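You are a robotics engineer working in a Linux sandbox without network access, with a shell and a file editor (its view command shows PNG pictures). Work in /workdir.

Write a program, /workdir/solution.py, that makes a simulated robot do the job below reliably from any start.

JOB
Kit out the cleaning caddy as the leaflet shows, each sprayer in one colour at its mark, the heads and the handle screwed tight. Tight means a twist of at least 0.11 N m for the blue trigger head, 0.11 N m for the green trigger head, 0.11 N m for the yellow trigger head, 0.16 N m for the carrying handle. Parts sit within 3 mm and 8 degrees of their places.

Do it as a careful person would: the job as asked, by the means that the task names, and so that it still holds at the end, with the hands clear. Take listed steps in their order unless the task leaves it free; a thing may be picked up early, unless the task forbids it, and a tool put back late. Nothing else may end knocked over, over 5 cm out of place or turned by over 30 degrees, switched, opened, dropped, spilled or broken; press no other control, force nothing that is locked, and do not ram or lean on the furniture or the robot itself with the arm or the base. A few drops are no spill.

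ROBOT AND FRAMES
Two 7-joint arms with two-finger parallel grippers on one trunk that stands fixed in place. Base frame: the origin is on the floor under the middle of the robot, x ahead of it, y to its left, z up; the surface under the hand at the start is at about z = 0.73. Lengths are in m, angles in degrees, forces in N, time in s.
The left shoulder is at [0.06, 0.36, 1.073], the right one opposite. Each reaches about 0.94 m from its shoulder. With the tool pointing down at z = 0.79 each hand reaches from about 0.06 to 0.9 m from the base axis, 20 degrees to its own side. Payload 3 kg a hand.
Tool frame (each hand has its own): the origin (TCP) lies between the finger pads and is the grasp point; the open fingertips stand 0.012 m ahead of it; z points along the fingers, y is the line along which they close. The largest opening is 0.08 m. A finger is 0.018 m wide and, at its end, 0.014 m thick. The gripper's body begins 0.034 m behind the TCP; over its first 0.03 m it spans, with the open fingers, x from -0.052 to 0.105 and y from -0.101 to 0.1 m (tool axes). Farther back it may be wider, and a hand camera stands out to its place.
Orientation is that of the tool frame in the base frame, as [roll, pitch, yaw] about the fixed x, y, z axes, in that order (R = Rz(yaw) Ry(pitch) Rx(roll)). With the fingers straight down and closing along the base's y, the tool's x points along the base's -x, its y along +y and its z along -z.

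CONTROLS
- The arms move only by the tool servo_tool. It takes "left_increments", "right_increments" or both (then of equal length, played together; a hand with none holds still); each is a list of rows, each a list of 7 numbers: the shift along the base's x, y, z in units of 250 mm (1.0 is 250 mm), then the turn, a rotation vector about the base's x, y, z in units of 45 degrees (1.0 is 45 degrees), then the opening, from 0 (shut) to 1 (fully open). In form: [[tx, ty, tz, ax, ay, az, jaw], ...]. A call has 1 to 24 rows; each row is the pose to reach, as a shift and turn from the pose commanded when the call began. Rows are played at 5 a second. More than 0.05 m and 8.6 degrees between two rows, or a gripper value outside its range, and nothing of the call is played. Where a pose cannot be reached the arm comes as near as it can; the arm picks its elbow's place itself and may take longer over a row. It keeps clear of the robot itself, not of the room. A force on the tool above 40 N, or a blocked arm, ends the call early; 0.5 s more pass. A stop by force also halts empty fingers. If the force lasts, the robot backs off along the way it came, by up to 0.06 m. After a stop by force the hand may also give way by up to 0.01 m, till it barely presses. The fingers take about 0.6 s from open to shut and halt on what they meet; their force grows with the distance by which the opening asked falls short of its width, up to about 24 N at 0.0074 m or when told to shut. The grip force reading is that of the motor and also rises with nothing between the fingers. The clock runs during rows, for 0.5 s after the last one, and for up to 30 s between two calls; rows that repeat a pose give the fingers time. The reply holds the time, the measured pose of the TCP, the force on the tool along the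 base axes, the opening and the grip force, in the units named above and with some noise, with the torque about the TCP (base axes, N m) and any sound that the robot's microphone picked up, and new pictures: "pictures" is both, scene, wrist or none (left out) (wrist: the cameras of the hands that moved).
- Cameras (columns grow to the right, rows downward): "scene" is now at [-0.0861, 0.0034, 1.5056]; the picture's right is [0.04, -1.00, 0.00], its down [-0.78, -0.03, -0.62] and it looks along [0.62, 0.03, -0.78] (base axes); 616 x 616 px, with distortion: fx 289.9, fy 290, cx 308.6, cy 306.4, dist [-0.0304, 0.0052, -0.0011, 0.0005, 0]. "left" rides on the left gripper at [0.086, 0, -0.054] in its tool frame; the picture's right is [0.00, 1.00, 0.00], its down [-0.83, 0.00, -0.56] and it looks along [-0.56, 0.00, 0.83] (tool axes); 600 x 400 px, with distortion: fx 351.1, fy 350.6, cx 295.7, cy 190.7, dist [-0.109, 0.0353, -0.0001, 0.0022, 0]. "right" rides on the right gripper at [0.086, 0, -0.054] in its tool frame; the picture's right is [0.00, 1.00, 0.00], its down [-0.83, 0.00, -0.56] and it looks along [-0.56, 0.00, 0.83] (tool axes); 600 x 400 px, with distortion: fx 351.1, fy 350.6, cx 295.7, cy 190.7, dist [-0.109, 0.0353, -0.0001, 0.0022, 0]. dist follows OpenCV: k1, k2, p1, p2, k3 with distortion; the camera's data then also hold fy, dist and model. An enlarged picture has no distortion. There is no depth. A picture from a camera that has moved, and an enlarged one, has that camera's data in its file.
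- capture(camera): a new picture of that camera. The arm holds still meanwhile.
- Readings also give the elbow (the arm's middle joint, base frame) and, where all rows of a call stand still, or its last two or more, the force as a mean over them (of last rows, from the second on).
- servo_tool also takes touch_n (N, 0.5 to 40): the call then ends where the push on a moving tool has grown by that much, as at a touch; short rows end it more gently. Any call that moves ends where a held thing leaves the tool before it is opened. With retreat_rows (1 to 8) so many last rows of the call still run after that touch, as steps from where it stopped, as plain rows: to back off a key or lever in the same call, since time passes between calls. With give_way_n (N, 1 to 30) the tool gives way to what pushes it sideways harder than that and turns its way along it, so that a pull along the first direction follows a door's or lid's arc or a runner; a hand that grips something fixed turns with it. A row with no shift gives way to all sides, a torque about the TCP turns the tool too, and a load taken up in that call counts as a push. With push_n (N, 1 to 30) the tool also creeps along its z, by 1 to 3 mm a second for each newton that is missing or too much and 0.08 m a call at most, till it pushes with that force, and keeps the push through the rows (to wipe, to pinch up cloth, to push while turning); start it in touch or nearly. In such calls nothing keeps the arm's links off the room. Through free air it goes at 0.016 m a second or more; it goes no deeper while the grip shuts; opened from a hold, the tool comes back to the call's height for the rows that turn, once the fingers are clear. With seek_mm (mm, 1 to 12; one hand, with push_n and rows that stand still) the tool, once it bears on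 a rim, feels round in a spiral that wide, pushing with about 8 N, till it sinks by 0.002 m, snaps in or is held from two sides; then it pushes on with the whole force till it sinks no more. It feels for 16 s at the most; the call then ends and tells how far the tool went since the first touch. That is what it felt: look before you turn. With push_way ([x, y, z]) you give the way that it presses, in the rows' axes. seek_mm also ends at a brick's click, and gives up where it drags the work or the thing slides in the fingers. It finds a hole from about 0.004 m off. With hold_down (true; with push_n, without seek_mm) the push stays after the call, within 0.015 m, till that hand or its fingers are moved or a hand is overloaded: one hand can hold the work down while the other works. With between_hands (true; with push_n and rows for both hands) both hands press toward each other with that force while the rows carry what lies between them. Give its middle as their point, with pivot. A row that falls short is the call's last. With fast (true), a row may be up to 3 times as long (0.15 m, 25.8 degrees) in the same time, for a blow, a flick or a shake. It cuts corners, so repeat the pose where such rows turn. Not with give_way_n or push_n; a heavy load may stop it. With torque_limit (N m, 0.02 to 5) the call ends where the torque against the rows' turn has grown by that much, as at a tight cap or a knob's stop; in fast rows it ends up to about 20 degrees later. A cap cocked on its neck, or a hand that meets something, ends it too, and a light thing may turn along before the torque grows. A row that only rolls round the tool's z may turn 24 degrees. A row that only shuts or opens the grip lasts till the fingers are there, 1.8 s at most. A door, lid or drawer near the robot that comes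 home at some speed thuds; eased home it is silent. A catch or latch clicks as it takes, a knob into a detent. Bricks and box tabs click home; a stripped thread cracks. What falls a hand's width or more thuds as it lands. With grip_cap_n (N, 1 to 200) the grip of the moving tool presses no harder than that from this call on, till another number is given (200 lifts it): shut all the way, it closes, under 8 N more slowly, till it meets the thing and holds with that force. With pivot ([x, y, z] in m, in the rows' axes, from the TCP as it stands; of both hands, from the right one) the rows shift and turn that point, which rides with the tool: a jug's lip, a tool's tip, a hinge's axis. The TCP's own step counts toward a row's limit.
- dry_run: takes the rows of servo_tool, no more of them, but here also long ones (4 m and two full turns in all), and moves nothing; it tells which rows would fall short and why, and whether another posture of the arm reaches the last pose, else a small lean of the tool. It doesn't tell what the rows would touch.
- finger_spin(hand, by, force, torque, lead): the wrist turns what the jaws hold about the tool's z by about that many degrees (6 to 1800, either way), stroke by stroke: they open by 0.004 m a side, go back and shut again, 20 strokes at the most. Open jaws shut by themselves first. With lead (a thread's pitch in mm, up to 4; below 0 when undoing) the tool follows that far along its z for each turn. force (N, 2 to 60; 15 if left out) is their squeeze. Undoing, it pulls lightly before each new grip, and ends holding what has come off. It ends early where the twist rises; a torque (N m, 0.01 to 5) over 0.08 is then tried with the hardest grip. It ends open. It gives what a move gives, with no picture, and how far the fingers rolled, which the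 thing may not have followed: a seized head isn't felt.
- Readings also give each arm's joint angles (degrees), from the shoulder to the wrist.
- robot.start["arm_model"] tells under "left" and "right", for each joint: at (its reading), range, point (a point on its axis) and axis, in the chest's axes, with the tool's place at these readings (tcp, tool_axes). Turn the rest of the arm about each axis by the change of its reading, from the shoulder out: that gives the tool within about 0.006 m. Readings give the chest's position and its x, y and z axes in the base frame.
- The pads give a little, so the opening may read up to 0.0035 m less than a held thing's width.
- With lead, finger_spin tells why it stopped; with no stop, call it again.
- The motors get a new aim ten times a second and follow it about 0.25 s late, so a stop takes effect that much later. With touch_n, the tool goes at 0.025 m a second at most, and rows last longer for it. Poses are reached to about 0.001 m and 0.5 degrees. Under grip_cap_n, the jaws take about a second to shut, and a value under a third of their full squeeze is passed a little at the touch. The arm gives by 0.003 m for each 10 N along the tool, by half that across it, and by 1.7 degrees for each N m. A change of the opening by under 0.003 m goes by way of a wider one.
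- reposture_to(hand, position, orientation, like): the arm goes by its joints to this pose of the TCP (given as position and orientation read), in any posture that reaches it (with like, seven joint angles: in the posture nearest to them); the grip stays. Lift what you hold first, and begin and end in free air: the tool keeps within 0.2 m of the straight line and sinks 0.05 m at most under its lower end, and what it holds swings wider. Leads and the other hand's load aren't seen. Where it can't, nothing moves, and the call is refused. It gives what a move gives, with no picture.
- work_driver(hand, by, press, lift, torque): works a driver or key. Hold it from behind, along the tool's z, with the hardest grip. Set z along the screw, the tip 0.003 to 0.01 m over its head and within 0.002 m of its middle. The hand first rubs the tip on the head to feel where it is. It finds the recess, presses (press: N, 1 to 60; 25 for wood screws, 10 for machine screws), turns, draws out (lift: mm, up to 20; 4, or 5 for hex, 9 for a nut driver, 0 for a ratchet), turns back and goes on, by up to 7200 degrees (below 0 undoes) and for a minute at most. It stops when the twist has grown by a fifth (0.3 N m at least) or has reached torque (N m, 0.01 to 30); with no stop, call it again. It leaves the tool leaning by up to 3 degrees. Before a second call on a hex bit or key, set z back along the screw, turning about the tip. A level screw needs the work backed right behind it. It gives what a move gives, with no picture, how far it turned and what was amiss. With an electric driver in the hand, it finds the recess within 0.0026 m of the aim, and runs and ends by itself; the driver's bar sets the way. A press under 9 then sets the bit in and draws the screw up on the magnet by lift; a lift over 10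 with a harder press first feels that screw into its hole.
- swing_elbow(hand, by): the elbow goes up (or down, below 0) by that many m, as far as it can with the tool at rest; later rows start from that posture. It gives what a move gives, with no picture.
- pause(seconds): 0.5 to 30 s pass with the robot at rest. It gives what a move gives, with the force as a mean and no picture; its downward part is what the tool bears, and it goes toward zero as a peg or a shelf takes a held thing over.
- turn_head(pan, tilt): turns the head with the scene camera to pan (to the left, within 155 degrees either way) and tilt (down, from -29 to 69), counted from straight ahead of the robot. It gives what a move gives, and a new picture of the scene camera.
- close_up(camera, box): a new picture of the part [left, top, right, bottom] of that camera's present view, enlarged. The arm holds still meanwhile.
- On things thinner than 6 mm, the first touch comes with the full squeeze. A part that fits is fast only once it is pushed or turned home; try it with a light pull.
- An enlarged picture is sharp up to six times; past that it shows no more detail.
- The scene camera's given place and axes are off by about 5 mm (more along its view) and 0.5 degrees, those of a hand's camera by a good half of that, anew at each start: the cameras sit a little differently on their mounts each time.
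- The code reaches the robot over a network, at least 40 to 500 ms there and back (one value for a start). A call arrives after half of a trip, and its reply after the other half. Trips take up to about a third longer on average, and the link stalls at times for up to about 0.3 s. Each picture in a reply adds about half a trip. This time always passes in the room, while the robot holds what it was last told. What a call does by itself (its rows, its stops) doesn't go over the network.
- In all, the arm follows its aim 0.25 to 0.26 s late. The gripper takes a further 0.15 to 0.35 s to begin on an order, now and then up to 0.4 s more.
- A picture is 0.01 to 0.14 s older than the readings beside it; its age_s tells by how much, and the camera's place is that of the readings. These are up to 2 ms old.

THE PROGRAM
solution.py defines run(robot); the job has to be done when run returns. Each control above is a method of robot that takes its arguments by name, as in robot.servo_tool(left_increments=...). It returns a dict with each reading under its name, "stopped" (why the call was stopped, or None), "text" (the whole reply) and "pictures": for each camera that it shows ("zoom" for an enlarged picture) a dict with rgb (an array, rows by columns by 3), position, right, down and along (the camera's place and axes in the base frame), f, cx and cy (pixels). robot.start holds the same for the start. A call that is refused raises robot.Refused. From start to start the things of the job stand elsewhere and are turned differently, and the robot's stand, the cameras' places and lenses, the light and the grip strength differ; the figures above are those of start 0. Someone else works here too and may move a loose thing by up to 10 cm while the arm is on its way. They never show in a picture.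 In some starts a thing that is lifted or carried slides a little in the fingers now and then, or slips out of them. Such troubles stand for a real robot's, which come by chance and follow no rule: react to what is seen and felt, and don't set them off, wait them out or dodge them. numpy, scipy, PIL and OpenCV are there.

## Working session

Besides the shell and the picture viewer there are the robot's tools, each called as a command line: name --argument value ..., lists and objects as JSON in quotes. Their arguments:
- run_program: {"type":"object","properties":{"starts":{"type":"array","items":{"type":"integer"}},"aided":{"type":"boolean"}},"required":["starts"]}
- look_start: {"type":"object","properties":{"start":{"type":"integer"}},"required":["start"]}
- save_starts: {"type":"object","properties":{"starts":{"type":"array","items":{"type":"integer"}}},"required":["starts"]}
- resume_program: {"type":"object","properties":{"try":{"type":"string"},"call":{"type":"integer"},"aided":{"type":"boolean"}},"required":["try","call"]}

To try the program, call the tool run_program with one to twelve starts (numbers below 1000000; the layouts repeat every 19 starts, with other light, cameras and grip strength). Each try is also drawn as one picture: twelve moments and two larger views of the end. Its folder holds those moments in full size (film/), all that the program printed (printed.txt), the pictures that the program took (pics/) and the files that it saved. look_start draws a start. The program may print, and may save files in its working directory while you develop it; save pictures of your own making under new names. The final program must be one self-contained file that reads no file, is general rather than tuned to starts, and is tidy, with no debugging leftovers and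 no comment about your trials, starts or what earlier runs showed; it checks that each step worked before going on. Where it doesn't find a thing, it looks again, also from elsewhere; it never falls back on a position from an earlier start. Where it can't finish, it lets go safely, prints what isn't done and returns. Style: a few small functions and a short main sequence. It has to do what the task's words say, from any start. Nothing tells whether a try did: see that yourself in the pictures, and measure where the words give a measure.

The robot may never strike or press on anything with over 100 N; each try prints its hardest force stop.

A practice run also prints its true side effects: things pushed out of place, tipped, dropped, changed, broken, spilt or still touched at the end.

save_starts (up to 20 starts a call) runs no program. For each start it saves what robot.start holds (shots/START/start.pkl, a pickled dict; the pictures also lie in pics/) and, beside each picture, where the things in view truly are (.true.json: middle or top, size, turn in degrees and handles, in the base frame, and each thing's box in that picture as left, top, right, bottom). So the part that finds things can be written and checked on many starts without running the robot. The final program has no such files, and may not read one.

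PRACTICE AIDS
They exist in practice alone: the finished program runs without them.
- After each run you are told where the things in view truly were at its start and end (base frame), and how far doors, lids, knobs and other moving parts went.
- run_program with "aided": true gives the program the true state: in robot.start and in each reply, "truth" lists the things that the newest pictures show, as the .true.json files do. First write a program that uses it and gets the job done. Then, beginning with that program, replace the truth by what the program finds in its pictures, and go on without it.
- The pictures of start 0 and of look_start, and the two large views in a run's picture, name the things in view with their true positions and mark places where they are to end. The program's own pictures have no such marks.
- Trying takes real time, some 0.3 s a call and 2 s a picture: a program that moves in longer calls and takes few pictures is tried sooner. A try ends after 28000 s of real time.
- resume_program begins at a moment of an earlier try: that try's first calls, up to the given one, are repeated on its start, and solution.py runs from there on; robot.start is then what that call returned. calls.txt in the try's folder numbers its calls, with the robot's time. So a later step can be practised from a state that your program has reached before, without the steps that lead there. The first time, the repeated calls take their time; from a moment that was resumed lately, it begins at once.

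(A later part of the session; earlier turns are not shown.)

```bash
cd /workdir; cat src/c_arm.py; cat src/z_debug.py
```

```text
# ---------------------------------------------------------------- the arms
# An aim is (x, y, z, yaw, lean): the fingers point down, turned by yaw about the vertical and
# leaning about the line along which they close, the camera's side rising with the lean.

FINGER = Shape((None, box((-9.5, 9.5), (0, 14.5), (12, -9))),
               (None, np.vstack([box((-9.5, 9.5), (4, 14.5), [-9]), box((-11, 11), (14, 27), (-24, -45))])))
HAND = Shape((None, np.vstack([box((-21, 21), (-101.5, 101.5), [-34]), box((-32, 32), (-103, 103), (-100, -250))])),
             (None, box((-53, 0), (-18, 18), (-44, -250))),
             (None, [[x, y, z] for x, z in ((72, -62), (95, -48), (109, -68), (30, -88), (30, -250), (109, -250))
                     for y in (-14, 14)]),
             (None, lathe((46, -105), (46, -300), sides=12)))
CAMERA, SIGHT = np.array([0.086, 0, -0.054]), np.array([-0.56, 0, 0.83])
UPPER_ARM, FOREARM, WRIST_BACK, WRIST_ASIDE = 0.327, 0.393, 0.207, 0.088
# Balls that enclose wrist and forearm: how far each lies toward the elbow and to the side, and its radius.
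WRIST = np.array([(0, 0, 0.075), *[(back, side * way, 0.064) for way in (-1, 1) for back, side in
                                   ((0, 0.07), (0.06, 0.075), (0.12, 0.06), (0.2, 0.03))]])


def tool_frame(aim):
    lean = cv2.Rodrigues(np.radians([0.0, aim[4], 0.0]))[0]
    return frame(aim[:3], aim[3]) @ frame(axes=lean * [-1, 1, -1])


def aim_of(pose, near_yaw):
    yaw = heading(pose[:, 1]) - 90
    return np.r_[pose[:3, 3], near_yaw + wrap(yaw - near_yaw), np.degrees(np.arctan2(pose[2, 0], -pose[2, 2]))]


def raised(aim, by):
    return aim + [0, 0, by, 0, 0]


def backed(aim, by):
    """The aim drawn back along the fingers."""
    return aim - np.r_[by * tool_frame(aim)[:3, 2], 0, 0]


def way_up(aim, back, height):
    """Waypoints from an aim: back along the fingers, straight up to a height, and less leaning there."""
    out = backed(aim, back)
    top = raised(out, max(height - out[2], 0))
    return [aim, out, top, np.r_[top[:4], np.clip(top[4], -34, 34)]]


def sighting(target, distance, yaw, lean):
    """The aim from which the hand's camera has the target in the middle of its picture."""
    axes = tool_frame([0, 0, 0, yaw, lean])[:3, :3]
    return np.r_[target - axes @ (CAMERA + distance * SIGHT), yaw, lean]


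class Arm:
    """One arm: its readings, its moves and its camera."""

    def __init__(self, robot, side):
        self.robot, self.side, self.reply = robot, side, robot.start
        model = robot.start["arm_model"][side]
        self.shoulder = np.array(robot.start["chest position"]) + model["point"][1]
        self.outwards = np.sign(self.shoulder[1])
        way = -np.sign(np.dot(model["axis"][6], model["tool_axes"][2]))
        self.roll_range = np.sort(way * np.array(model["range"][6]))
        self.sent, self.aim = self.pose, aim_of(self.pose, 0)
        self.opening, self.held, self.took, self.mount = 0.08, None, None, np.zeros(7)
        self.free_moves, self.barred = 0, []

    def read(self, name):
        return np.array(self.reply[f"{self.side}_{name}"])

    @property
    def pose(self):
        axes = Rotation.from_euler("xyz", self.read("orientation"), degrees=True).as_matrix()
        return frame(self.read("position"), axes=axes)

    def grips(self):
        """Whether something is between the fingers; a very thin thing cannot be felt, and is taken to be."""
        return self.read("opening") > 0.004 or bool(self.held and self.held.hold.width < 0.004)

    def avoids(self, aim):
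        """Whether a move to an aim like this one has gone wrong before."""
        return any((abs(aim - other) < (0.07, 0.07, 0.07, 20, 8)).all() for other in self.barred)

    def bearing(self, point):
        return heading(point[:2] - self.shoulder[:2])

    def lowest_yaw(self):
        """How far the hand can turn clockwise where it is."""
        return self.bearing(self.aim) + self.roll_range[0] + 30

    def posture(self, aim):
        """The middles of the wrist's balls with the elbow up, and how hard the aim is to reach (inf: not at all)."""
        axes = tool_frame(aim)[:3, :3]
        flange = aim[:3] - WRIST_BACK * axes[:, 2]
        aside = home = across(self.shoulder - flange, axes[:, 2])
        for _ in range(2):
            wrist = flange + WRIST_ASIDE * aside
            span, out = np.linalg.norm(wrist - self.shoulder), unit(wrist - self.shoulder)
            dip = np.arccos(np.clip((FOREARM ** 2 + span ** 2 - UPPER_ARM ** 2) / (2 * FOREARM * span), -1, 1)) + 0.21
            forearm = np.cos(dip) * out - np.sin(dip) * across(UP, out)
            aside = across(0.3 * home + forearm * np.sign(forearm @ home), axes[:, 2])
        plain = aim[3] - self.bearing(wrist)
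        roll = plain + wrap(np.degrees(np.arctan2(aside @ axes[:, 1], aside @ axes[:, 0])) - plain)
        bend = np.degrees(np.arctan2(-forearm @ aside, forearm @ axes[:, 2]))
        room = np.array([(0.71 - span) / 0.05, (span - 0.225) / 0.05, (bend + 22) / 25, (165 - bend) / 20,
                         (roll - self.roll_range[0] - 10) / 20, (self.roll_range[1] - 10 - roll) / 20,
                         (aim[1] * self.outwards + 0.35) / 0.2, (flange[0] - 0.06) / 0.06])
        self.debug = span, bend, roll
        balls = wrist + WRIST[:, :2] @ [-forearm, np.cross(axes[:, 2], aside)]
        return balls, np.inf if room.min() < 0 else 3 * np.sum(np.maximum(1 - room, 0) ** 2)

    def gaps(self, aim, opening, cloud):
        """How far each piece of the hand, the wrist and the fingers stay from the table and the cloud."""
        tool, (balls, _) = tool_frame(aim), self.posture(aim)
        local = carry(np.linalg.inv(tool), cloud)
        gaps = [min(s.gap(local), carry(tool, s.corners)[:, 2].min() - TABLE) for s in HAND.solids]
        high = cloud[cloud[:, 2] > balls[:, 2].min() - 0.11]
        gaps.append((np.minimum(cdist(balls, high).min(1, initial=1), balls[:, 2] - TABLE) - WRIST[:, 2]).min())
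        local = local[cloud[:, 2] > aim[2] - tip_depth(aim[4])]
        local[:, 1] = abs(local[:, 1]) - opening / 2
        return np.array(gaps + [min(s.gap(local) for s in FINGER.solids)])

    def fingers(self):
        return [Thing("finger", FINGER, self.pose @ frame(yaw=yaw) @ frame((0, self.read("opening") / 2, 0)))
                for yaw in (0, 180)]

    def view(self):
        """The picture of the hand's camera that came with the last move, else a new one."""
        if self.side not in self.reply.get("pictures", {}):
            self.reply = {**self.reply, "pictures": self.robot.capture(camera=self.side)["pictures"]}
        if "view" not in self.reply:
            self.reply = {**self.reply, "view": View(self.reply["pictures"][self.side], self.mount, self.fingers())}
        return self.reply["view"]

    def stretch(self, aim, step=0.04, turn=7.5):
        """Rows (aims with the opening) from the present aim to this one, which becomes the present."""
        change = aim - self.aim
        count = int(np.ceil(max(np.linalg.norm(change[:3]) / step, np.hypot(*change[3:]) / turn, 1) - 1e-6))
        rows = [np.r_[self.aim + change * (i + 1) / count, self.opening] for i in range(count)]
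        self.aim = np.array(aim, float)
        return rows

    def rest(self, opening=None):
        """A row that stands still, and one that then sets the opening."""
        rows = self.stretch(self.aim)
        if opening is not None:
            self.opening = opening
            rows += self.stretch(self.aim)
        return rows

    def play(self, rows, look=False, **options):
        """Run the rows, in as many calls as it takes; return why they were stopped, if they were."""
        rows = rows + rows[-1:] if look else rows
        while rows:
            table, previous = [], np.zeros(3)
            for row in rows[:24]:
                turn = Rotation.from_matrix(tool_frame(row)[:3, :3] @ self.sent[:3, :3].T).as_rotvec(degrees=True)
                turn = min(turn, turn - 360 * unit(turn), key=lambda v: np.linalg.norm(v - previous))
                if table and np.linalg.norm(turn - previous) > 8.5 and np.linalg.norm(turn[:2]) > 0.01:
                    break
                table.append([*((row[:3] - self.sent[:3, 3]) / 0.25), *(turn / 45), row[5] / 0.08])
                previous = turn
            last, rows = rows[len(table) - 1], rows[len(table):]
            try:
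                self.reply = self.robot.servo_tool(**{f"{self.side}_increments": np.array(table).tolist()},
                                                   pictures="wrist" if look and not rows else "none", **options)
            except self.robot.Refused as refusal:
                self.go_on_from(self.sent)
                raise Trouble(str(refusal)) from refusal
            stopped = self.follow(last, options, not rows)
            if stopped:
                return stopped
        return None

    def follow(self, last, options, finished):
        """Keep track of the pose that the arm is commanded to after a call that was to end at last."""
        stopped, pose, sent = self.reply["stopped"], self.pose, tool_frame(last)
        miss, twist = self.lag(sent)
        if stopped or "push_n" in options:
            self.free_moves = 0
        if stopped and "row's line" in stopped:
            way = unit(sent[:3, 3] - self.sent[:3, 3])
            sent[:3, 3] += way * (miss @ way)
        elif not stopped and "push_n" in options and "seek_mm" not in options:
            sent[2, 3] = pose[2, 3] - 0.0003 * self.read("force")[2]
        elif stopped or "seek_mm" in options or np.linalg.norm(miss) > 0.008 or np.linalg.norm(twist) > 4:
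            self.go_on_from(pose)
            return stopped or "the arm fell short"
        self.sent = sent
        if finished or stopped:
            self.aim = np.r_[sent[:3, 3], last[3:5]]
        return stopped

    def lag(self, sent):
        """The shift and the turn from this pose to the measured one."""
        pose = self.pose
        return (pose - sent)[:3, 3], Rotation.from_matrix(pose[:3, :3] @ sent[:3, :3].T).as_rotvec(degrees=True)

    def go_on_from(self, pose):
        roll = self.read("joint angles")[6] * self.outwards
        self.sent, self.aim, self.free_moves = pose, aim_of(pose, roll + self.bearing(pose[:3, 3])), 0

    def unwind(self):
        """Bring the joints back to their plain posture, leaving the hand where it is."""
        try:
            self.reply = self.robot.reposture_to(
                hand=self.side, position=self.read("position").tolist(), orientation=self.read("orientation").tolist(),
                like=[0, 0, 0, 120, 0, 60, self.read("joint angles")[6].item()])
        except self.robot.Refused:
            return
        self.go_on_from(self.pose)

    def move(self, *aims, look=False, step=0.04, **options):
        """Go through the aims. The mean lag of such moves tells what a stop has left as the commanded pose."""
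        rows = []
        for aim in aims:
            if np.abs(aim - self.aim).max() > 1e-5:
                rows += rows[-1:] + self.stretch(aim, step)
        stopped = self.play(rows or self.rest(), look, **options)
        if not stopped:
            self.free_moves = min(self.free_moves + 1, 4)
            miss, twist = np.array(self.lag(self.sent)) / self.free_moves
            self.sent = frame(self.sent[:3, 3] + miss, axes=cv2.Rodrigues(np.radians(twist))[0] @ self.sent[:3, :3])
        return stopped


def tip_depth(lean):
    """How far the fingertips reach below the grasp point."""
    return 0.012 * np.cos(np.radians(lean)) + 0.009 * abs(np.sin(np.radians(lean)))


# ======== development only
import pickle, time, traceback
np.set_printoptions(precision=2, suppress=True, linewidth=200)
_S = dict(n=0, clock=0, truth={})
def _fmt(a):
    if isinstance(a, (float, np.floating)): return f"{a:.2f}"
    if isinstance(a, (tuple, list)): return "(" + " ".join(_fmt(x) for x in a) + ")"
    return str(a)
def note(*a):
    with open("log.txt", "a") as f: f.write(f"[{_S['n']} {_S['clock']:.0f}] " + " ".join(_fmt(x) for x in a) + "\n")
def _err(thing):
    key = thing.name.replace(" bottle", "-banded bottle") if "tube" not in thing.name else "dip tube"
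    T = [t for t in _S["truth"].get("now", []) if key in t["name"]]
    if not T: return ""
    mid = (thing.shape.corners.max(0) + thing.shape.corners.min(0)) / 2
    if "caddy" in key: mid[2] = 0.021
    c = carry(thing.pose, mid); t = min(T, key=lambda t: np.linalg.norm(c - t["centre"]))
    y = wrap(yaw_of(thing.pose) - t["yaw"], thing.shape.period) if thing.shape.period else 0
    return f"ERR {((c - t['centre']) * 1000).round(1)} yaw {y:.1f} tilt {tilt_of(thing.pose):.1f}/{t['tilt']}"
_fit, _search, _run, _shows = fit, search, run, Cell.shows
def fit(thing, views, others, slack=STANDING, about=None, reach=REACH):
    a = thing.pose; q = _fit(thing, views, others, slack, about, reach)
    note("  fit", thing.name, len(views), "q", q, "d", ((thing.pose - a)[:3, 3] * 1000).round(1), _err(thing), views[0].mount if len(slack) > 6 else "")
    with open("fits.pkl", "ab") as f:
        pickle.dump(dict(n=_S["n"], name=thing.name, start=a, end=thing.pose, slack=slack, about=about, reach=reach, q=q, views=[(v.call, v.mount, [x.pose for x in v.fingers]) for v in views], others=[(o.name, o.pose) for o in others]), f)
    return q
def search(thing, views, others, area, *a):
    s = _search(thing, views, others, area, *a); note("  search", thing.name, len(views), [a for a, b in s]); return s
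def _shows2(self, thing, view):
    s = _shows(self, thing, view); note("  shows", thing.name, s); return s
Cell.shows = _shows2
_vinit = View.__init__
def _vinit2(self, picture, *a, **k):
    _vinit(self, picture, *a, **k); self.call = picture.get("call", 0)
View.__init__ = _vinit2
class _Spy:
    def __init__(s, robot):
        s.robot, s.start, s.Refused = robot, robot.start, robot.Refused
        pickle.dump(dict(robot.start), open("call0000.pkl", "wb"))
    def __getattr__(s, name):
        def call(**k):
            r = getattr(s.robot, name)(**k); _S["n"] += 1; _S["clock"] = r.get("clock", _S["clock"])
            if r.get("truth"): _S["truth"]["now"] = r["truth"]
            side = "left" if "left_increments" in k else "right" if "right_increments" in k else None
            for p in r.get("pictures", {}).values(): p["call"] = _S["n"]
            keep = dict(r); keep["args"] = (name, k)
            keep["pictures"] = {c: {**p, "rgb": cv2.imencode(".png", p["rgb"])[1]} for c, p in r.get("pictures", {}).items()}
            pickle.dump(keep, open(f"call{_S['n']:04d}.pkl", "wb"))
            if side:
                extra = [l for l in r["text"].split("\n") if not l.startswith(("left", "right", "chest", "head", "clock", "stopped in", "stops so"))]
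                note(side[0].upper(), len(k[side + "_increments"]), {a: b for a, b in k.items() if a in ("touch_n", "push_n", "seek_mm")} or "", "p", r[side + "_position"], "o", r[side + "_orientation"], "F", r[side + "_force"], "Tz", r[side + "_ft_torque"][2], "w", f'{r[side + "_opening"]*1000:.1f}', "q", [int(x) for x in r[side + "_joint angles"]], (r["stopped"] or "")[15:80], extra or "")
            return r
        return call
_fmt0 = _fmt
def _fmt(a):
    if isinstance(a, list) and len(a) == 3 and all(isinstance(x, float) for x in a): return str(a).replace(" ", "")
    return _fmt0(a)
RESUME = None; STEPS = range(9)
_proceed, _survey = proceed, Cell.survey
def _save(cell):
    nm = lambda c: None if c is None else c.side if isinstance(c, Arm) else c.name
    pickle.dump(dict(things={t.name: {**{k: v for k, v in vars(t).items() if k in ("place", "turned")}, "carrier": nm(t.carrier)} for t in cell.loose + cell.tubes},
                     todo=[p.name for s in cell.steps for p in s], table=cell.table.place,
                     arms={a.side: {k: getattr(a, k) for k in ("sent", "aim", "opening", "mount")} for a in cell.arms}), open(f"state{_S['n']:04d}.pkl", "wb"))
def proceed(cell):
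    _save(cell); note("ADVANCE"); return _proceed(cell)
def _survey2(cell):
    for i, s in enumerate(cell.steps):
        if i not in STEPS:
            for p in s: del cell.step_of[p]
            s.clear()
    if not RESUME: return _survey(cell)
    st = pickle.load(open(f"/workdir/runs/{RESUME[0]}/state{RESUME[1]:04d}.pkl", "rb")); _S["n"] = RESUME[1]
    by = {t.name: t for t in cell.loose + cell.tubes}; by[None] = None
    for name, d in st["things"].items():
        vars(by[name]).update({**d, "carrier": by[d["carrier"]]})
    for s in cell.steps: s[:] = [p for p in s if p.name in st["todo"]]
    for a in cell.arms: vars(a).update(st["arms"][a.side])
    cell.table.place = st.get('table', frame((*cell.leaflet.pose[:2, 3] - (0.195, 0), TABLE)))
Cell.survey = _survey2
def run(robot):
    if RESUME:
        robot.start.update({k: v for k, v in pickle.load(open(f"/workdir/runs/{RESUME[0]}/call0000.pkl", "rb")).items() if k not in robot.start})
    t = time.process_time()
    try: _run(_Spy(robot))
    except Exception: note(traceback.format_exc()); print(traceback.format_exc()[-600:])
    note("cpu", time.process_time() - t)
DROPS = 0
_travel = Cell.travel
def _travel2(self, arm, goal, *first, look=False):
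    if "rng" not in _S:
        _S["rng"] = np.random.default_rng(int(abs(self.robot.start["pictures"].get("scene", dict(f=1))["f"]) * 1e4) + int(abs(self.robot.start["left_position"][0]) * 1e4))
        _S["drop"] = list(_S["rng"].choice(KINDS, DROPS, replace=False)); _S["skip"] = {k: _S["rng"].integers(3) if k in ("bottle", "ring", "tube", "head") and KINDS.count(k) == 1 else 0 for k in KINDS}; _S["done"] = set()
    kind = arm.held and ("tube" if "tube" in arm.held.name else arm.held.name.split()[-1])
    if first and kind in _S["drop"] and arm.held.name not in _S["done"]:
        _S["skip"][kind] -= 1
        if _S["skip"][kind] < 0:
            _S["drop"].remove(kind); _S["done"].add(arm.held.name)
            def play(rows, look=False, **o):
                del arm.play
                k = _S["rng"].integers(min(7, len(rows) - 6), len(rows) - 4); w = min(arm.read("opening") + 0.012, 0.08)
                note("HARNESS", arm.held.name, k, len(rows), rows[k][:5])
                arm.play(rows[:k] + [np.r_[r[:5], w] for r in rows[k:k + 4]]); arm.play(arm.rest(0.0))
                return "test drop"
            arm.play = play
    return _travel(self, arm, goal, *first, look=look)
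Cell.travel = _travel2
KINDS = ["bottle", "ring", "tube", "head", "handle", "brush", "pumice", "funnel"]
```

```bash
cd /workdir; cat src/b_vision.py
```

```text
# ---------------------------------------------------------------- seeing

def ramp(value, low, high):
    return np.clip((value - low) / (high - low), 0, 1)


def closed(image, size):
    return cv2.morphologyEx(image, cv2.MORPH_CLOSE, np.ones((size, size), np.uint8))


def sample(image, pixels):
    batches = np.array_split(pixels.astype(np.float32), len(pixels) // 30000 + 1)
    return np.vstack([cv2.remap(image, batch, None, cv2.INTER_LINEAR) for batch in batches])


class View:
    """A picture with its camera, and how well each of its pixels fits each colour."""

    def __init__(self, picture, mount=np.zeros(7), fingers=()):
        axes = np.array([picture[k] for k in ("right", "down", "along")]).T
        self.given = frame(picture["position"], axes=Rotation.from_matrix(axes).as_matrix())
        self.mount, self.fingers = mount, list(fingers)
        self.focal = np.array([picture["f"], picture.get("fy", picture["f"])])
        self.centre = np.array([picture["cx"], picture["cy"]])
        self.lens = picture.get("dist", np.zeros(5))
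        rgb = cv2.GaussianBlur(picture["rgb"].astype(np.float32), (0, 0), 0.7)
        self.size = np.array(rgb.shape[1::-1])
        rgb /= self.table_colour(rgb)
        shade = np.log(rgb + 0.15)
        self.contrast = 2 * shade - shade.mean(2, keepdims=True)
        self.colours = {name: np.uint8(255 * share) for name, share in self.sort_colours(rgb).items()}

    @property
    def eye(self):
        return carry(self.given, self.mount[:3] / 1000)

    def pixels(self, points, mount=None):
        mount = self.mount if mount is None else mount
        camera = self.given @ nudge(mount)
        x, y, z = np.moveaxis((points - camera[:3, 3]) @ camera[:3, :3], -1, 0)
        z = np.maximum(z, 1e-3) / (1 + mount[6] / 100)
        x, y = np.clip(x / z, -1.6, 1.6), np.clip(y / z, -1.6, 1.6)
        k1, k2, p1, p2, _ = self.lens
        r = x * x + y * y
        bulge = 1 + r * (k1 + k2 * r) + 2 * (p1 * y + p2 * x)
        return np.stack([x * bulge + p2 * r, y * bulge + p1 * r], -1) * self.focal + self.centre

    def inside(self, pixels):
        return ((pixels > 2) & (pixels < self.size - 3)).all(-1)

    def table_colour(self, rgb):
        """The colour of the grey table top, which serves as the white balance."""
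        pixels = self.pixels(box(np.arange(0.2, 0.9, 0.01), np.arange(-0.6, 0.6, 0.01), [TABLE]))
        pixels = pixels[self.inside(pixels)].astype(int)
        seen = rgb[pixels[:, 1], pixels[:, 0]] if len(pixels) > 50 else rgb.reshape(-1, 3)[::50]
        purity = np.ptp(seen, axis=1) / (seen.max(1) + 1)
        return np.median(seen[purity <= max(0.27, np.percentile(purity, 15))], axis=0) + 1

    @staticmethod
    def sort_colours(rgb):
        hue, purity, value = cv2.split(cv2.cvtColor(rgb, cv2.COLOR_RGB2HSV))
        grey, lit = ramp(purity, 0.3, 0.18), ramp(value, 0.12, 0.25)
        speckle = np.sqrt(abs(cv2.cornerMinEigenVal(np.log(rgb.mean(2) + 0.1), 7))) + 1e-6
        relief = rgb[..., 1] / (cv2.morphologyEx(rgb[..., 1], cv2.MORPH_OPEN, np.ones((51, 51), np.uint8)) + 0.05)
        white, ink = ramp(value, 1.1, 1.3) * grey, closed(value, 7) > 1.16 * value + 0.02
        return {
            "blue": ramp(abs(hue - 218), 35, 20) * ramp(purity, 0.25, 0.45) * lit,
            "green": ramp(abs(hue - 142), 50, 30) * ramp(purity, 0.15, 0.35) * lit,
            "yellow": ramp(abs(hue - 49), 12, 9) * ramp(purity, 0.25, 0.45) * lit,
            "orange": ramp(abs(hue - 14), 11, 8) * ramp(purity, 0.4, 0.6),
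            "wood": ramp(abs(hue - 31.5), 10, 7) * ramp(purity, 0.22, 0.38),
            "beech": ramp(abs(hue - 26), 6.5, 4.5) * ramp(purity, 0.25, 0.38),
            "straw": closed(ramp(abs(hue - 43.5), 7.5, 5) * ramp(abs(purity - 0.37), 0.22, 0.14), 5),
            "black": ramp(value, 0.7, 0.52) * ramp(purity, 0.4, 0.25),
            "white": white,
            "pale": ramp(relief, 1.1, 1.3) * ramp(purity, 0.4, 0.25) * ramp(value, 0.8, 1),
            "print": closed(ramp(cv2.blur(1.0 * ink, (25, 25)), 0.02, 0.08) * closed(white, 25), 61),
            "stone": ramp(speckle / np.median(speckle), 1.5, 3) * grey * ramp(abs(value - 0.9), 0.6, 0.45)}

    def cover(self, thing, margin):
        """The pixels that a thing takes up."""
        mask = np.zeros(self.size[::-1], np.uint8)
        for solid in thing.shape.solids:
            points = carry(thing.pose, solid.rim)
            points = points[(points - self.eye) @ self.given[:3, 2] > 0.01]
            if len(points):
                cv2.fillConvexPoly(mask, cv2.convexHull(self.pixels(points).round().astype(np.int32)), 1)
        return cv2.dilate(mask, np.ones((2 * margin + 1,) * 2, np.uint8)) > 0


def outline(view, thing, others):
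    """The points of the thing's edges that show in this view, and the edges' directions."""
    pose = thing.pose
    points = carry(pose, thing.shape.edges[:, 0])
    along, face, other = np.moveaxis(thing.shape.edges[:, 1:] @ pose[:3, :3].T, 1, 0)
    towards = unit(view.eye - points)
    a, b = (face * towards).sum(1), (other * towards).sum(1)
    crease = (np.minimum(a, b) > 0.15) & ((face * other).sum(1) < 0.5)
    shows = ((a * b < 0) | crease) & view.inside(view.pixels(points))
    points, along, towards = points[shows], along[shows], towards[shows]
    outwards = unit(face + other)[shows]
    for blocker in [thing, *others, *view.fingers]:
        if len(points):
            shows = ~blocker.hides(view.eye, points + 3e-4 * outwards)
            points, along, outwards = points[shows], along[shows], outwards[shows]
    return points, along


def edge_profiles(view, points, along, steps):
    """The model points' pixels, the normals of their edges, and the contrast at steps along these."""
    pixels = view.pixels(points)
    across = unit(view.pixels(points + 1e-4 * along) - pixels)[:, ::-1] * [1, -1]
    lines = pixels[:, None] + np.r_[steps[0] - 0.5, steps, steps[-1] + 0.5][:, None] * across[:, None]
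    sideways = across[:, None, ::-1] * [1, -1]
    profile = sum(sample(view.contrast, lines + k * sideways) for k in (-1, 0, 1)) / 3
    return pixels, across, np.linalg.norm(profile[:, 2:] - profile[:, :-2], axis=2)


def nearest_edges(view, points, along, reach):
    """For each model point, the picture's edge within reach (px): its pixel, normal and strength."""
    steps = np.arange(-np.ceil(reach) - 1, np.ceil(reach) + 1.1, 0.5)
    pixels, across, slope = edge_profiles(view, points, along, steps)
    before, here, after, steps = slope[:, :-2], slope[:, 1:-1], slope[:, 2:], steps[1:-1]
    merit = np.sqrt(here) * ((here >= before) & (here > after)) * np.exp(-(steps / reach) ** 2)
    best = np.arange(len(points)), merit.argmax(1)
    bend = np.minimum(before[best] - 2 * here[best] + after[best], -1e-6)
    offset = steps[best[1]] + 0.25 * np.clip((before[best] - after[best]) / bend, -1, 1)
    return pixels + offset[:, None] * across, across, ramp(here[best], 0.015, 0.08) * (merit[best] > 0)


def snap(thing, views, others, limits, about=None):
    """Of many shifts within limits (mm, degrees), make the one that lays the most edges on edges."""
    about = thing.pose if about is None else about
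    steps, profiles = np.arange(-70, 70.1, 0.5), []
    for view in views:
        points, along = outline(view, thing, others)
        if len(points) > 8:
            points, along = points[::len(points) // 150 + 1], along[::len(points) // 150 + 1]
            pixels, across, slope = edge_profiles(view, points, along, steps)
            slopes = [((view.pixels(carry(about @ nudge(way) @ np.linalg.inv(about), points)) - pixels) * across).sum(1)
                      for way in np.eye(6)]
            profiles.append((np.array(slopes), ramp(slope, 0.015, 0.1)))
    tries, random = np.zeros((1, 6)), np.random.default_rng(0)
    for spread, blur in ((1, 4), (0.15, 2)) if profiles else ():
        tries = np.clip(np.resize(tries, (4000, 6)) + random.uniform(-spread, spread, (4000, 6)) * limits,
                        np.negative(limits), limits)
        score = 0
        for slopes, strength in profiles:
            index = np.clip(2 * (tries @ slopes - steps[0]) + 0.5, 0, len(steps) - 1).astype(int)
            score += cv2.GaussianBlur(strength, (4 * blur + 1, 1), blur)[np.arange(len(strength)), index].sum(1)
        tries = tries[np.argsort(-score)[:20]]
    thing.pose = about @ nudge(tries[0]) @ np.linalg.inv(about) @ thing.pose


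STANDING, TUMBLED = (20, 20, 0, 0, 0, 20), (10, 10, 10, 15, 15, 15)
REACH = (5, 3, 2, 1.2, 0.8, 0.8)


def fit(thing, views, others, slack=STANDING, about=None, reach=REACH):
    """Shift the thing until its edges lie on those in the pictures; return the share that does.

    slack tells how far (mm, degrees) it may shift and turn in the frame about; seven more values
    let the camera's mount give as well. reach tells how far (mm) an edge is sought in each round.
    """
    start, about = thing.pose, thing.pose if about is None else about
    slack = np.r_[slack, np.zeros(13 - len(slack))]
    mount, change = views[0].mount, np.zeros(13)
    free = np.eye(13)[slack > 0] * slack

    def moved(by):
        return about @ nudge(by) @ np.linalg.inv(about) @ start

    def misses(by):
        return np.concatenate([
            ((view.pixels(carry(moved(by), points), view.mount + by[6:] - change[6:]) - pixels) * across).sum(1)
            for view, points, pixels, across, _, _ in matches])

    for span in reach:
        matches = []
        for view in views:
            points, along = outline(view, thing, others)
            if len(points) > 8:
                within = max(1.5, span / 1000 * view.focal[0] / np.linalg.norm(points.mean(0) - view.eye))
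                matches.append((view, carry(np.linalg.inv(thing.pose), points),
                                *nearest_edges(view, points, along, within), np.full(len(points), within)))
        if not matches:
            thing.pose = start
            return 0.0
        strength, within = (np.concatenate([m[k] for m in matches]) for k in (4, 5))
        miss, step = misses(change), np.zeros(len(free))
        slopes = np.array([misses(change + 1e-3 * way) - miss for way in free]).T * 1e3
        for _ in range(4):
            weight = strength / (1 + (3 * (miss + slopes @ step) / within) ** 2) / within ** 2
            step = -np.linalg.solve(slopes.T @ (weight[:, None] * slopes) + np.eye(len(free)),
                                    slopes.T @ (weight * miss) + change[slack > 0] / slack[slack > 0])
        change = change + step @ free
        thing.pose = moved(change)
        if slack[6:].any():
            for view in views:
                view.mount = mount + change[6:]
    return float(np.mean(strength * (abs(miss + slopes @ step) < 0.6 * within)))


def measure(thing, view, others, slack, limits, about=None, doubt=0.8):
    """Fit the thing in one view; where that leaves doubt, also from the best shifts within limits."""
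    rival = thing.at(thing.pose)
    quality = fit(thing, [view], others, slack, about)
    for _ in range(2):
        if quality < doubt:
            snap(rival, [view], others, limits, about)
            better = fit(rival, [view], others, slack, about)
            if better > quality + 0.07:
                thing.pose, quality = rival.pose, better
    return quality


def belied(thing, views, others):
    """Of the edges of other things that this one would hide, the share that shows all the same."""
    strengths = [np.zeros(8)]
    for view, other in itertools.product(views, others):
        if np.linalg.norm(other.middle - thing.middle) < other.shape.radius + 0.12:
            points, along = outline(view, other, [t for t in others if t is not other])
            if (hidden := thing.hides(view.eye, points)).any():
                strengths.append(nearest_edges(view, points[hidden], along[hidden], 1.5)[2])
    return np.concatenate(strengths).mean()


def evidence(view, thing, others):
    """Per colour of the thing, a map from -1 (another colour) to 1; 0 where other things show."""
    free = np.ones(view.size[::-1], bool)
    for other in [*others, *view.fingers]:
        free &= ~view.cover(other, 3)
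    return {c: (view.colours[c] / np.float32(127.5) - 1) * free for c in thing.shape.skin if c}


def likeness(thing, view, maps, poses, halo=True, doubt=0.05):
    """How well the picture's colours fit the thing at each of these poses."""
    if len(poses) > 1000:
        return np.concatenate([likeness(thing, view, maps, some, halo, doubt) for some in np.array_split(poses, 2)])
    main = thing.shape.colour
    axes, places = poses[:, :3, :3].transpose(0, 2, 1), poses[:, None, :3, 3]
    total = 0
    for colour, image in maps.items():
        skin = thing.shape.skin[colour]
        skin = skin[::len(skin) // (70 if colour == main else 12) + 1]
        points = skin[:, 0] @ axes + places
        facing = np.maximum(((skin[:, 1] @ axes) * unit(view.eye - points)).sum(2), 0)
        share = 1 if len(maps) == 1 else 0.65 if colour == main else 0.35 / (len(maps) - 1)
        total += share * (facing * sample(image, view.pixels(points))).sum(1) / (facing.sum(1) + len(skin) * doubt)
    if not halo:
        return total
    around = lathe((1.1 * thing.shape.radius + 0.006, thing.shape.skin[main][:, 0, 2].mean()), sides=12)
    return total - np.maximum(sample(maps[main], view.pixels(around @ axes + places)), 0).mean(1)


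def upright_poses(rows):
    """Poses on the table from rows of x, y and yaw."""
    poses = np.tile(frame((0, 0, TABLE)), (len(rows), 1, 1))
    poses[:, :3, :3] = Rotation.from_euler("z", rows[:, 2:], degrees=True).as_matrix()
    poses[:, :2, 3] = rows[:, :2]
    return poses


def prominence(thing, views, maps, spots):
    """How much a patch of the thing's main colour stands out at each of these spots."""
    total = 0
    for view, image in zip(views, maps):
        present = np.maximum(image[thing.shape.colour], 0)
        width = int(0.85 * thing.shape.radius * view.focal[0] / np.linalg.norm(view.eye - sighted(view))) * 2 + 1
        near = cv2.blur(present, (width, width)) - cv2.blur(present, (3 * width,) * 2)
        total = total + np.minimum(sample(near, view.pixels(spots)), 0.25)
    return total


def search(thing, views, others, area):
    """The likeliest few poses of the thing, standing on the table within area, each with its score."""
    shape, maps = thing.shape, [evidence(view, thing, others) for view in views]
    step = np.clip(shape.radius / 6, 0.004, 0.02)
    turn = np.degrees(step / shape.radius) if shape.period else 0
    heights = TABLE + np.percentile(shape.skin[shape.colour][:, 0, 2], (10, 50, 90))
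    spots = box(np.arange(*area[0], step), np.arange(*area[1], step), heights).reshape(-1, 3, 3)
    spots = spots[np.argsort(-prominence(thing, views, maps, spots).sum(1))[:400], 0, :2]

    def ranked(rows):
        score = np.zeros(len(rows))
        for view, image in zip(views, maps):
            middle = view.pixels(np.c_[rows[:, :2], np.full(len(rows), TABLE)])
            shows = np.flatnonzero((abs(middle - view.size / 2) < 0.7 * view.size).all(1))
            if len(shows):
                score[shows] += likeness(thing, view, image, upright_poses(rows[shows]))
        order = np.argsort(-score)
        return rows[order], score[order]

    yaws = np.arange(*shape.yaws, turn) if turn else [0]
    rows, _ = ranked(np.array([(*spot, yaw) for spot in spots for yaw in yaws]))
    found = []
    while len(rows) and len(found) < 5:
        best = rows[:1]
        rows = rows[(abs(rows - best)[:, :2].max(1) > 1.5 * step) | (abs(wrap(rows[:, 2] - best[0, 2], shape.period or 1)) > 2.5 * turn)]
        for scale in (1 / 2, 1 / 2, 1 / 4, 1 / 8):
            best, score = ranked(best[0] + np.unique(box(*[(-1, 0, 1)] * 3) * [step, step, turn], axis=0) * scale)
        found.append((score[0], upright_poses(best)[0]))
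    return sorted(found, key=lambda pair: -pair[0])


def resting(shape, count, random):
    """Random attitudes in which the shape lies on a face of its hull."""
    down = random.choice(Solid(None, 1000 * shape.corners).skin(0.002)[1], count)
    tip = unit(np.cross(UP, down) + 1e-9) * np.arccos(np.clip(-down[:, 2:], -1, 1))
    return (Rotation.from_rotvec(random.uniform(0, 2 * np.pi, (count, 1)) * UP) * Rotation.from_rotvec(tip)).as_matrix()


def search_tumbled(thing, views, others, spot):
    """The likeliest few poses, lying flat or in any attitude, of a thing whose main colour shows near this spot."""
    shape, random = thing.shape, np.random.default_rng(0)
    maps = [{colour: cv2.GaussianBlur(image, (0, 0), 2) for colour, image in evidence(view, thing, others).items()}
            for view in views]
    cube = spot + box(*[np.arange(-0.06, 0.061, 0.004)] * 3)
    cube = cube[cube[:, 2] > TABLE, None]
    votes = sum(np.maximum(sample(image[shape.colour], view.pixels(cube)), -0.3) for view, image in zip(views, maps))
    if votes.max() < 0.8:
        return []
    inside = cube[votes > 0.7 * votes.max()]

    def scored(middles, axes):
        poses = np.tile(np.eye(4), (len(axes), 1, 1))
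        poses[:, :3, :3], poses[:, :3, 3] = axes, middles - axes @ shape.middle
        sunk = np.maximum(TABLE - (axes[:, 2] @ shape.corners.T).min(1) - poses[:, 2, 3] - 0.002, 0)
        return poses, sum(likeness(thing, view, image, poses, False, 1) for view, image in zip(views, maps)) - 10 * sunk

    axes = np.vstack([resting(shape, 12000, random), Rotation.random(6000, 0).as_matrix()])
    middles = random.choice(inside, len(axes)) + random.normal(0, 0.007, (len(axes), 3))
    floors = TABLE + random.choice([0, 0, 0.03], 12000)
    middles[:12000, 2] = floors - (axes[:12000, 2] @ (shape.corners - shape.middle).T).min(1)
    poses, score = scored(middles, axes)
    poses = poses[np.argsort(-score)[:80]]
    for spread in (8, 6, 4, 3, 2, 1.4, 1):
        change = random.normal(0, spread, (80, 24, 6)) * (np.arange(24) > 0)[:, None]
        change, poses = change.reshape(-1, 6), np.repeat(poses, 24, axis=0)
        poses, score = scored(poses[:, :3, :3] @ shape.middle + poses[:, :3, 3] + change[:, :3] / 1500,
                              Rotation.from_rotvec(1.5 * change[:, 3:], degrees=True).as_matrix() @ poses[:, :3, :3])
        best = score.reshape(80, 24).argmax(1) + 24 * np.arange(80)
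        poses, score = poses[best], score[best]
    found = []
    for pose in poses[np.argsort(-score)]:
        if len(found) < 12 and all(shape.apart(pose, other) > 0.008 for other in found):
            found.append(pose)
    return found


def sighted(view):
    """The point of the table in the middle of the picture."""
    along = view.given[:3, 2]
    return view.eye + along * (TABLE - view.eye[2]) / along[2]
```

```bash
cd /workdir; cat src/a_shapes.py
```

```text
"""Kit out the cleaning caddy: bottles, neck rings, dip tubes, trigger heads, handle, accessories.

Every thing is modelled as a few convex solids. The same models serve to find it in the
pictures (by colour, then by its edges) and to keep the hands clear of it. Models are written
in mm about the middle of the thing's foot; all else is in m, degrees and the base frame.
"""
import itertools
from collections import namedtuple
from functools import lru_cache

import cv2
import numpy as np
from scipy.spatial import ConvexHull, KDTree
from scipy.spatial.distance import cdist
from scipy.spatial.transform import Rotation

TABLE = 0.73
UP = np.array([0.0, 0.0, 1.0])
COLOURS = ("blue", "green", "yellow")


class Trouble(Exception):
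    """A step did not work out, and may be tried again."""


class Impasse(Exception):
    """The job cannot be finished."""


# ---------------------------------------------------------------- geometry

def frame(position=(0, 0, 0), yaw=0.0, axes=None):
    pose = np.eye(4)
    cos, sin = np.cos(np.radians(yaw)), np.sin(np.radians(yaw))
    pose[:3, :3] = [[cos, -sin, 0], [sin, cos, 0], [0, 0, 1]] if axes is None else axes
    pose[:3, 3] = position
    return pose


def nudge(change):
    """The frame of a small shift (mm) and turn (degrees)."""
    return frame(change[:3] / 1000, axes=cv2.Rodrigues(np.radians(change[3:6]))[0])


def rolled(angle, way=0):
    """The frame of a turn about the level line with this heading."""
    return nudge(np.r_[0, 0, 0, angle * frame(yaw=way)[:3, 0]])


def carry(pose, points):
    return points @ pose[:3, :3].T + pose[:3, 3]


def unit(v):
    return v / (np.linalg.norm(v, axis=-1, keepdims=True) + 1e-12)


def wrap(angle, period=360):
    return (angle + period / 2) % period - period / 2


def tilt_of(pose):
    return np.degrees(np.arccos(np.clip(pose[2, 2], -1, 1)))


def heading(v):
    return np.degrees(np.arctan2(v[1], v[0]))


def yaw_of(pose):
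    return heading(pose[:, 0])


def across(v, axis):
    return unit(v - (v @ axis) * axis)


def swung(pose, pivot, way, to, short=0.0):
    """The pose turned about the pivot so that the direction way comes to another, but for short degrees."""
    angle = np.arccos(np.clip(way @ to, -1, 1)) - np.radians(short)
    return frame(pivot, axes=cv2.Rodrigues(unit(np.cross(way, to)) * angle)[0]) @ frame(-pivot) @ pose


class Solid:
    """A convex piece of one colour. A flat one is a mark or an opening in a surface."""

    def __init__(self, colour, corners):
        self.colour = colour
        self.corners = np.array(corners, float) / 1000
        self.flat = np.ptp(self.corners, axis=0).min() < 3e-4
        self.hull = ConvexHull(self.corners)
        self.planes = np.unique(self.hull.equations.round(6), axis=0)
        self.rim = np.vstack([self.corners, self.edges(0.02)[:, 0]])

    def distance(self, points):
        return (points @ self.planes[:, :3].T + self.planes[:, 3]).max(-1)

    def gap(self, points):
        """How far the nearest of the points is, told up to 0.035 m."""
        for axis, (low, high) in enumerate(zip(self.corners.min(0) - 0.035, self.corners.max(0) + 0.035)):
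            points = points[(points[:, axis] > low) & (points[:, axis] < high)]
        return self.distance(points).min(initial=0.035)

    def hides(self, eye, points):
        """Which points lie behind this piece, seen from the eye."""
        start = self.planes[:, :3] @ eye + self.planes[:, 3] + 2e-4
        rate = (points - eye) @ self.planes[:, :3].T + 1e-12
        reach = -start / rate
        enter = np.where(rate < 0, reach, 0).max(1)
        return enter < np.where(rate > 0, reach, 1).min(1).clip(max=1)

    def edges(self, spacing):
        """Rows of: a point on an edge, the edge's direction, the normals of its two faces."""
        normals, rows = self.hull.equations[:, :3], []
        for face, (corners, beside) in enumerate(zip(self.hull.simplices, self.hull.neighbors)):
            for k, other in enumerate(beside):
                a, b = self.corners[np.delete(corners, k)]
                length = np.linalg.norm(b - a)
                if other > face and normals[face] @ normals[other] < 0.9999 and length > 5e-4:
                    count = int(length / spacing) + 1
                    rows += [[a + (b - a) * (i + 0.5) / count, (b - a) / length,
                              normals[face], normals[other]] for i in range(count)]
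        return np.array(rows)

    def skin(self, spacing):
        """Points spread over the surface, and their normals."""
        faces = self.corners[self.hull.simplices]
        area = np.linalg.norm(np.cross(faces[:, 1] - faces[:, 0], faces[:, 2] - faces[:, 0]), axis=1)
        count = max(12, int(area.sum() / 2 / spacing ** 2))
        which = np.searchsorted(np.cumsum(area), (np.arange(count) + 0.5) / count * area.sum())
        mix = np.random.default_rng(0).dirichlet([1, 1, 1], count)
        return np.einsum("nk,nkd->nd", mix, faces[which]), self.hull.equations[which, :3]


def lathe(*profile, at=(0, 0), sides=32):
    """Corners of a body of revolution, from (radius, height) pairs."""
    turn = np.arange(sides) * 2 * np.pi / sides
    return np.array([[at[0] + r * np.cos(a), at[1] + r * np.sin(a), z] for r, z in profile for a in turn])


def box(x, y, z):
    return np.array(list(itertools.product(x, y, z)), float)


def square(width, depth, z, at=(0, 0), radius=0):
    """Corners of an upright box with rounded upright edges."""
    corners = [(at[0] + i * (width / 2 - radius), at[1] + j * (depth / 2 - radius))
               for i in (-1, 1) for j in (-1, 1)]
    return np.vstack([lathe(*[(radius, h) for h in z], at=c, sides=16 if radius else 1) for c in corners])


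def level(corners, height):
    """Lay an upright body down along x, at this height."""
    return corners[:, [2, 0, 1]] + [0, 0, height]


class Shape:
    """A thing's solids, with sample points on its edges and on its outer surface."""

    def __init__(self, *pieces, period=0, yaws=None, flips=1):
        self.solids = [Solid(*piece) for piece in pieces]
        self.period = period  # the turn after which it looks the same; 0 for a round thing
        self.flips = flips  # how many ways up it looks the same
        self.yaws = yaws or (0, period)
        self.corners = np.vstack([s.corners for s in self.solids])
        self.top = self.corners[:, 2].max()
        self.radius = np.linalg.norm(self.corners[:, :2], axis=1).max()
        self.leeway = np.clip(1.7 / self.radius, 14, 45) if period else 0  # how far off a first guess at its turn may be
        size = np.linalg.norm(np.ptp(self.corners, axis=0))
        self.edges = np.vstack([s.edges(size / 40) for s in self.solids])
        self.skin = {}
        for solid in self.solids:
            points, normals = solid.skin(np.clip(size / 25, 0.002, 0.009))
            bare = np.all([s.distance(points + 1e-4 * normals) > 0 for s in self.solids], axis=0)
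            self.skin.setdefault(solid.colour, []).extend(zip(points[bare], normals[bare]))
        self.skin = {colour: np.array(rows) for colour, rows in self.skin.items() if rows}
        self.cloud = np.vstack([self.edges[:, 0]] + [rows[:, 0] for rows in self.skin.values()])
        self.colour = self.solids[0].colour
        self.middle = self.skin[self.colour][:, 0].mean(0) if self.colour else self.corners.mean(0)

    def spun_like(self, pose, model):
        """Of the poses that look like this one, the nearest to the model."""
        turn = yaw_of(np.linalg.inv(model) @ pose)
        return pose @ frame(yaw=(wrap(turn, self.period) if self.period else 0) - turn)

    def most_upright(self, pose):
        """Of the poses that look like this one, the one with the least tilt."""
        middle = self.top / 2 * UP
        rolls = [rolled(roll) for roll in range(0, 360, 360 // self.flips)]
        return min((pose @ frame(middle) @ roll @ frame(-middle) for roll in rolls), key=tilt_of)

    def apart(self, pose, model):
        """How far the corners at one pose are from those at another, on average."""
        return np.linalg.norm(carry(self.spun_like(pose, model) - model, self.corners), axis=1).mean()


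# ---------------------------------------------------------------- the things

SOCKETS = {"blue": (-100, 40), "green": (0, 40), "yellow": (100, 40)}
STUD, BOSS, BRUSH_POCKET, PUMICE_POCKET = (0, -25), (50, -47), (110, -40), (-100, -40)
MARKS = [(colour, square(40, 10, (29.8, 29.95), (x, 7))) for colour, (x, _) in SOCKETS.items()]


def table_shape():
    return Shape((None, square(700, 1300, (-1, 0))), period=180)


def caddy_shape():
    top = (29.8, 29.95)
    return Shape(
        ("wood", square(300, 160, (0, 29.8))),
        *MARKS,
        *[(None, square(46, 46, top, at)) for at in SOCKETS.values()],
        (None, square(62, 37, top, PUMICE_POCKET)),
        (None, square(49, 49, top, BRUSH_POCKET)),
        (None, lathe((3.7, 30), (3.7, 41.3), (2.8, 42.2), at=STUD, sides=12)),
        (None, lathe((21.4, 30.4), (21.4, 34.5), (18.5, 37.5), at=BOSS)),
        period=360)


def rack_shape():
    return Shape(
        ("wood", square(180, 76, (0, 6))),
        ("wood", square(160, 44, (100, 106))),
        *[("wood", square(8, 44, (6, 100), (x, 0))) for x in (-76, 76)],
        period=180)


def leaflet_shape():
    def sheet(corners, *depths):
        return [[0.495 * up + 0.869 * d - 75, y, 0.869 * up - 0.495 * d + 2] for y, up in corners for d in depths]

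    return Shape(("print", sheet(itertools.product((-209, 209), (3, 305)), 0, 3)),
                 ("wood", sheet(itertools.product((-164, -38), (15, 83)), -0.5, 0)),
                 ("wood", sheet([(185, 245), (105, 232), (112, 200), (196, 218)], -0.5, 0)),
                 period=360, yaws=(-40, 40))


def bottle_shape(colour):
    return Shape(
        (colour, square(44.7, 44.7, (33.2, 63), radius=8.6)),
        (None, np.vstack([square(44, 44, (0, 73.8), radius=8), square(37, 37, (78,), radius=5)])),
        ("white", lathe((13.7, 78), (13.7, 104))),
        (None, lathe((10.6, 104), (10.6, 104.15))),
        period=90)


def ring_shape(colour):
    return Shape((colour, lathe((19.1, 0), (19.1, 6.6), (18.7, 7))),
                 (None, lathe((14.1, 7), (14.1, 7.15))), flips=2)


def tube_shape():
    return Shape(("pale", lathe((12.7, 90.5), (12.7, 92.2))),
                 ("pale", lathe((6, 92.2), (6, 101.4), (5, 102.4))),
                 ("pale", lathe((3.1, 0.4), (3.1, 90.5), sides=12)))


def head_shape(colour):
    side = np.array([(-32.8, 52.4), (8.3, 52.6), (22.7, 46.9), (25.1, 35.3), (12.4, 29.2), (-10, 29.3), (-32.8, 37.8)])
    middle = side.mean(0)
    body = [[x, y, z] for y, size in ((8.4, 1), (9.3, 0.93), (-8.4, 1), (-9.3, 0.93))
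            for x, z in middle + (side - middle) * [0.5 + size / 2, size]]
    return Shape(
        (colour, body),
        (colour, lathe((17, 0), (17, 17.5), (15.5, 19))),
        (colour, lathe((10.6, 19), (10.6, 29.3))),
        ("white", level(lathe((7.2, -32.8), (7.2, -40.9), (5.2, -42.9), sides=16), 45.5)),
        (None, [[x, y, z] for x, z in ((-29.3, 37), (-22.6, 35), (-37.3, 10.5), (-31.2, 8.5)) for y in (-4.9, 4.9)]),
        period=360)


def handle_shape():
    return Shape(("black", level(lathe((6.7, -40), (8.7, -38), (8.7, 38), (6.7, 40), sides=24), 146.5)),
                 ("black", lathe((6.6, 12), (6.6, 140), sides=24)),
                 ("black", lathe((20, 0), (20, 10), (12, 12))),
                 period=180)


def funnel_shape():
    return Shape(("orange", lathe((25, 0), (25.2, 11.3), (6.3, 36.4))),
                 ("orange", lathe((6.3, 35), (6, 58.2))),
                 (None, lathe((3.7, 58.2), (3.7, 58.35))))


def brush_shape():
    return Shape(("beech", lathe((23.2, 20.2), (23.2, 30.5), (21, 33))),
                 ("beech", lathe((10.8, 33), (10.8, 46))),
                 ("beech", lathe((10.8, 45), (15.8, 50.2), (15.8, 56.8), (14.6, 59.2), (7, 60.5))),
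                 ("straw", lathe((22, 0), (23, 20.2))))


def pumice_shape():
    return Shape(("stone", np.vstack([square(59.8, 34.8, (2, 34.2), radius=2.7), square(55.6, 30.6, (0, 36.2), radius=1)])),
                 period=180, flips=4)


class Thing:
    """A thing and where it is believed to be: in the room, or on what carries it."""

    def __init__(self, name, shape, place=None, carrier=None):
        self.name, self.shape, self.place, self.carrier = name, shape, place, carrier

    @property
    def pose(self):
        return self.place if self.carrier is None else self.carrier.pose @ self.place

    @pose.setter
    def pose(self, pose):
        self.place = pose if self.carrier is None else np.linalg.inv(self.carrier.pose) @ pose

    def at(self, place, carrier=None):
        """The same thing, imagined elsewhere."""
        return Thing(self.name, self.shape, place, carrier)

    @property
    def ground(self):
        """The thing on the table that bears this one, or else the thing itself."""
        return self.carrier.ground if self.carrier else self

    @property
    def middle(self):
        return carry(self.pose, self.shape.middle)

    @property
    def fallen(self):
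        return tilt_of(self.pose) > 15

    @property
    def standing(self):
        """Whether it stands upright on the table."""
        return not self.carrier and tilt_of(self.pose) < 6 and abs(self.pose[2, 3] - TABLE) < 0.004

    def sits(self, site):
        off = np.linalg.inv(site.pose) @ self.pose
        return np.linalg.norm(off[:3, 3]) < 0.0045 and tilt_of(off) < 6

    def rest_on(self, carrier):
        pose = self.pose
        self.carrier = carrier
        self.pose = pose

    def hides(self, eye, points):
        back = np.linalg.inv(self.pose)
        eye, points = carry(back, eye), carry(back, points)
        return np.any([s.hides(eye, points) for s in self.shape.solids if not s.flat], axis=0)
```

```bash
cd /workdir; cat dev/lg.sh; W=180 bash dev/lg.sh 031_start411 0 9999 "SETBACK|identified|plan pumice" | tail -22
```

```text
#!/bin/bash
# lg.sh run from to [grep]
awk -v a=$2 -v b=$3 '{n=substr($1,2)+0; if (substr($1,1,1)!="[" || (n>=a && n<=b)) print}' runs/$1/log.txt | sed -E 's/ +/ /g; s/\[ /[/g; s/ \]/]/g; s/ o \[[^]]*,([^],]*)\]/ y\1/; s/ q \([^)]*\)//; s/trigger //; s/neck //; s/dip tube of the ([a-z]*) bottle/\1 tube/; s/ tilt 0.0\/0 *$//; s/ 1 q / q/; s/ Tz -?0.0[0-4]//; s/\{.touch_n.: ([0-9.]+)\}/t\1/' | grep -E "${4:-.}" | cut -c1-${W:-170}
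[232 1036] identified yellow tube 0.84 [662.72 264.24 821.3] 152.30 None
[235 1061] SETBACK the yellow tube could not be grasped
[253 1135] identified yellow tube 0.89 [607.19 242.29 719.5] 65.97 None
[334 1405] SETBACK test drop
[341 1428] identified handle 0.63 [665.2 -63.7 760.43] 0.09 None
[384 1573] plan pumice right 5.95 0.06 [0.59 -0.31 0.77 161.83 -34.] [0.57 -0.09 0.78 114.98 -34.] 0.00 0.00 caddy
[385 1578] SETBACK the pumice is gone from its place
[389 1592] identified pumice 0.63 [671.45 -349.7 730.] 0.00 None
[389 1592] plan pumice right 7.86 0.06 [0.67 -0.35 0.77 -27.13 34.] [0.57 -0.09 0.78 -65.02 34.] 0.00 0.00 caddy
[394 1614] SETBACK test drop
[401 1637] identified pumice 0.82 [605.18 -170.54 728.87] 11.16 None
[401 1637] plan pumice right 7.25 0.06 [0.61 -0.18 0.77 -56.77 44.] [0.57 -0.09 0.78 -65.02 32.84] 11.16 0.00 caddy
[403 1651] SETBACK the pumice has moved
[403 1651] plan pumice right 7.08 0.06 [0.61 -0.18 0.77 -56.42 44.] [0.57 -0.09 0.78 -65.02 32.84] 11.16 0.00 caddy
[405 1660] SETBACK the pumice has moved
[405 1660] plan pumice right 7.08 0.06 [0.61 -0.18 0.77 -56.66 44.] [0.57 -0.09 0.78 -65.02 32.84] 11.16 0.00 caddy
[407 1668] SETBACK the pumice has moved
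[407 1668] plan pumice right 7.09 0.06 [0.61 -0.18 0.77 -56.62 44.] [0.57 -0.09 0.78 -65.02 32.84] 11.16 0.00 caddy
[409 1677] SETBACK the pumice has moved
[409 1677] plan pumice right 7.08 0.06 [0.61 -0.18 0.77 -56.55 44.] [0.57 -0.09 0.78 -65.02 32.84] 11.16 0.00 caddy
[411 1686] SETBACK the pumice has moved
[411 1686] plan pumice right 7.08 0.06 [0.61 -0.18 0.77 -56.47 44.] [0.57 -0.09 0.78 -65.02 32.84] 11.16 0.00 caddy
```

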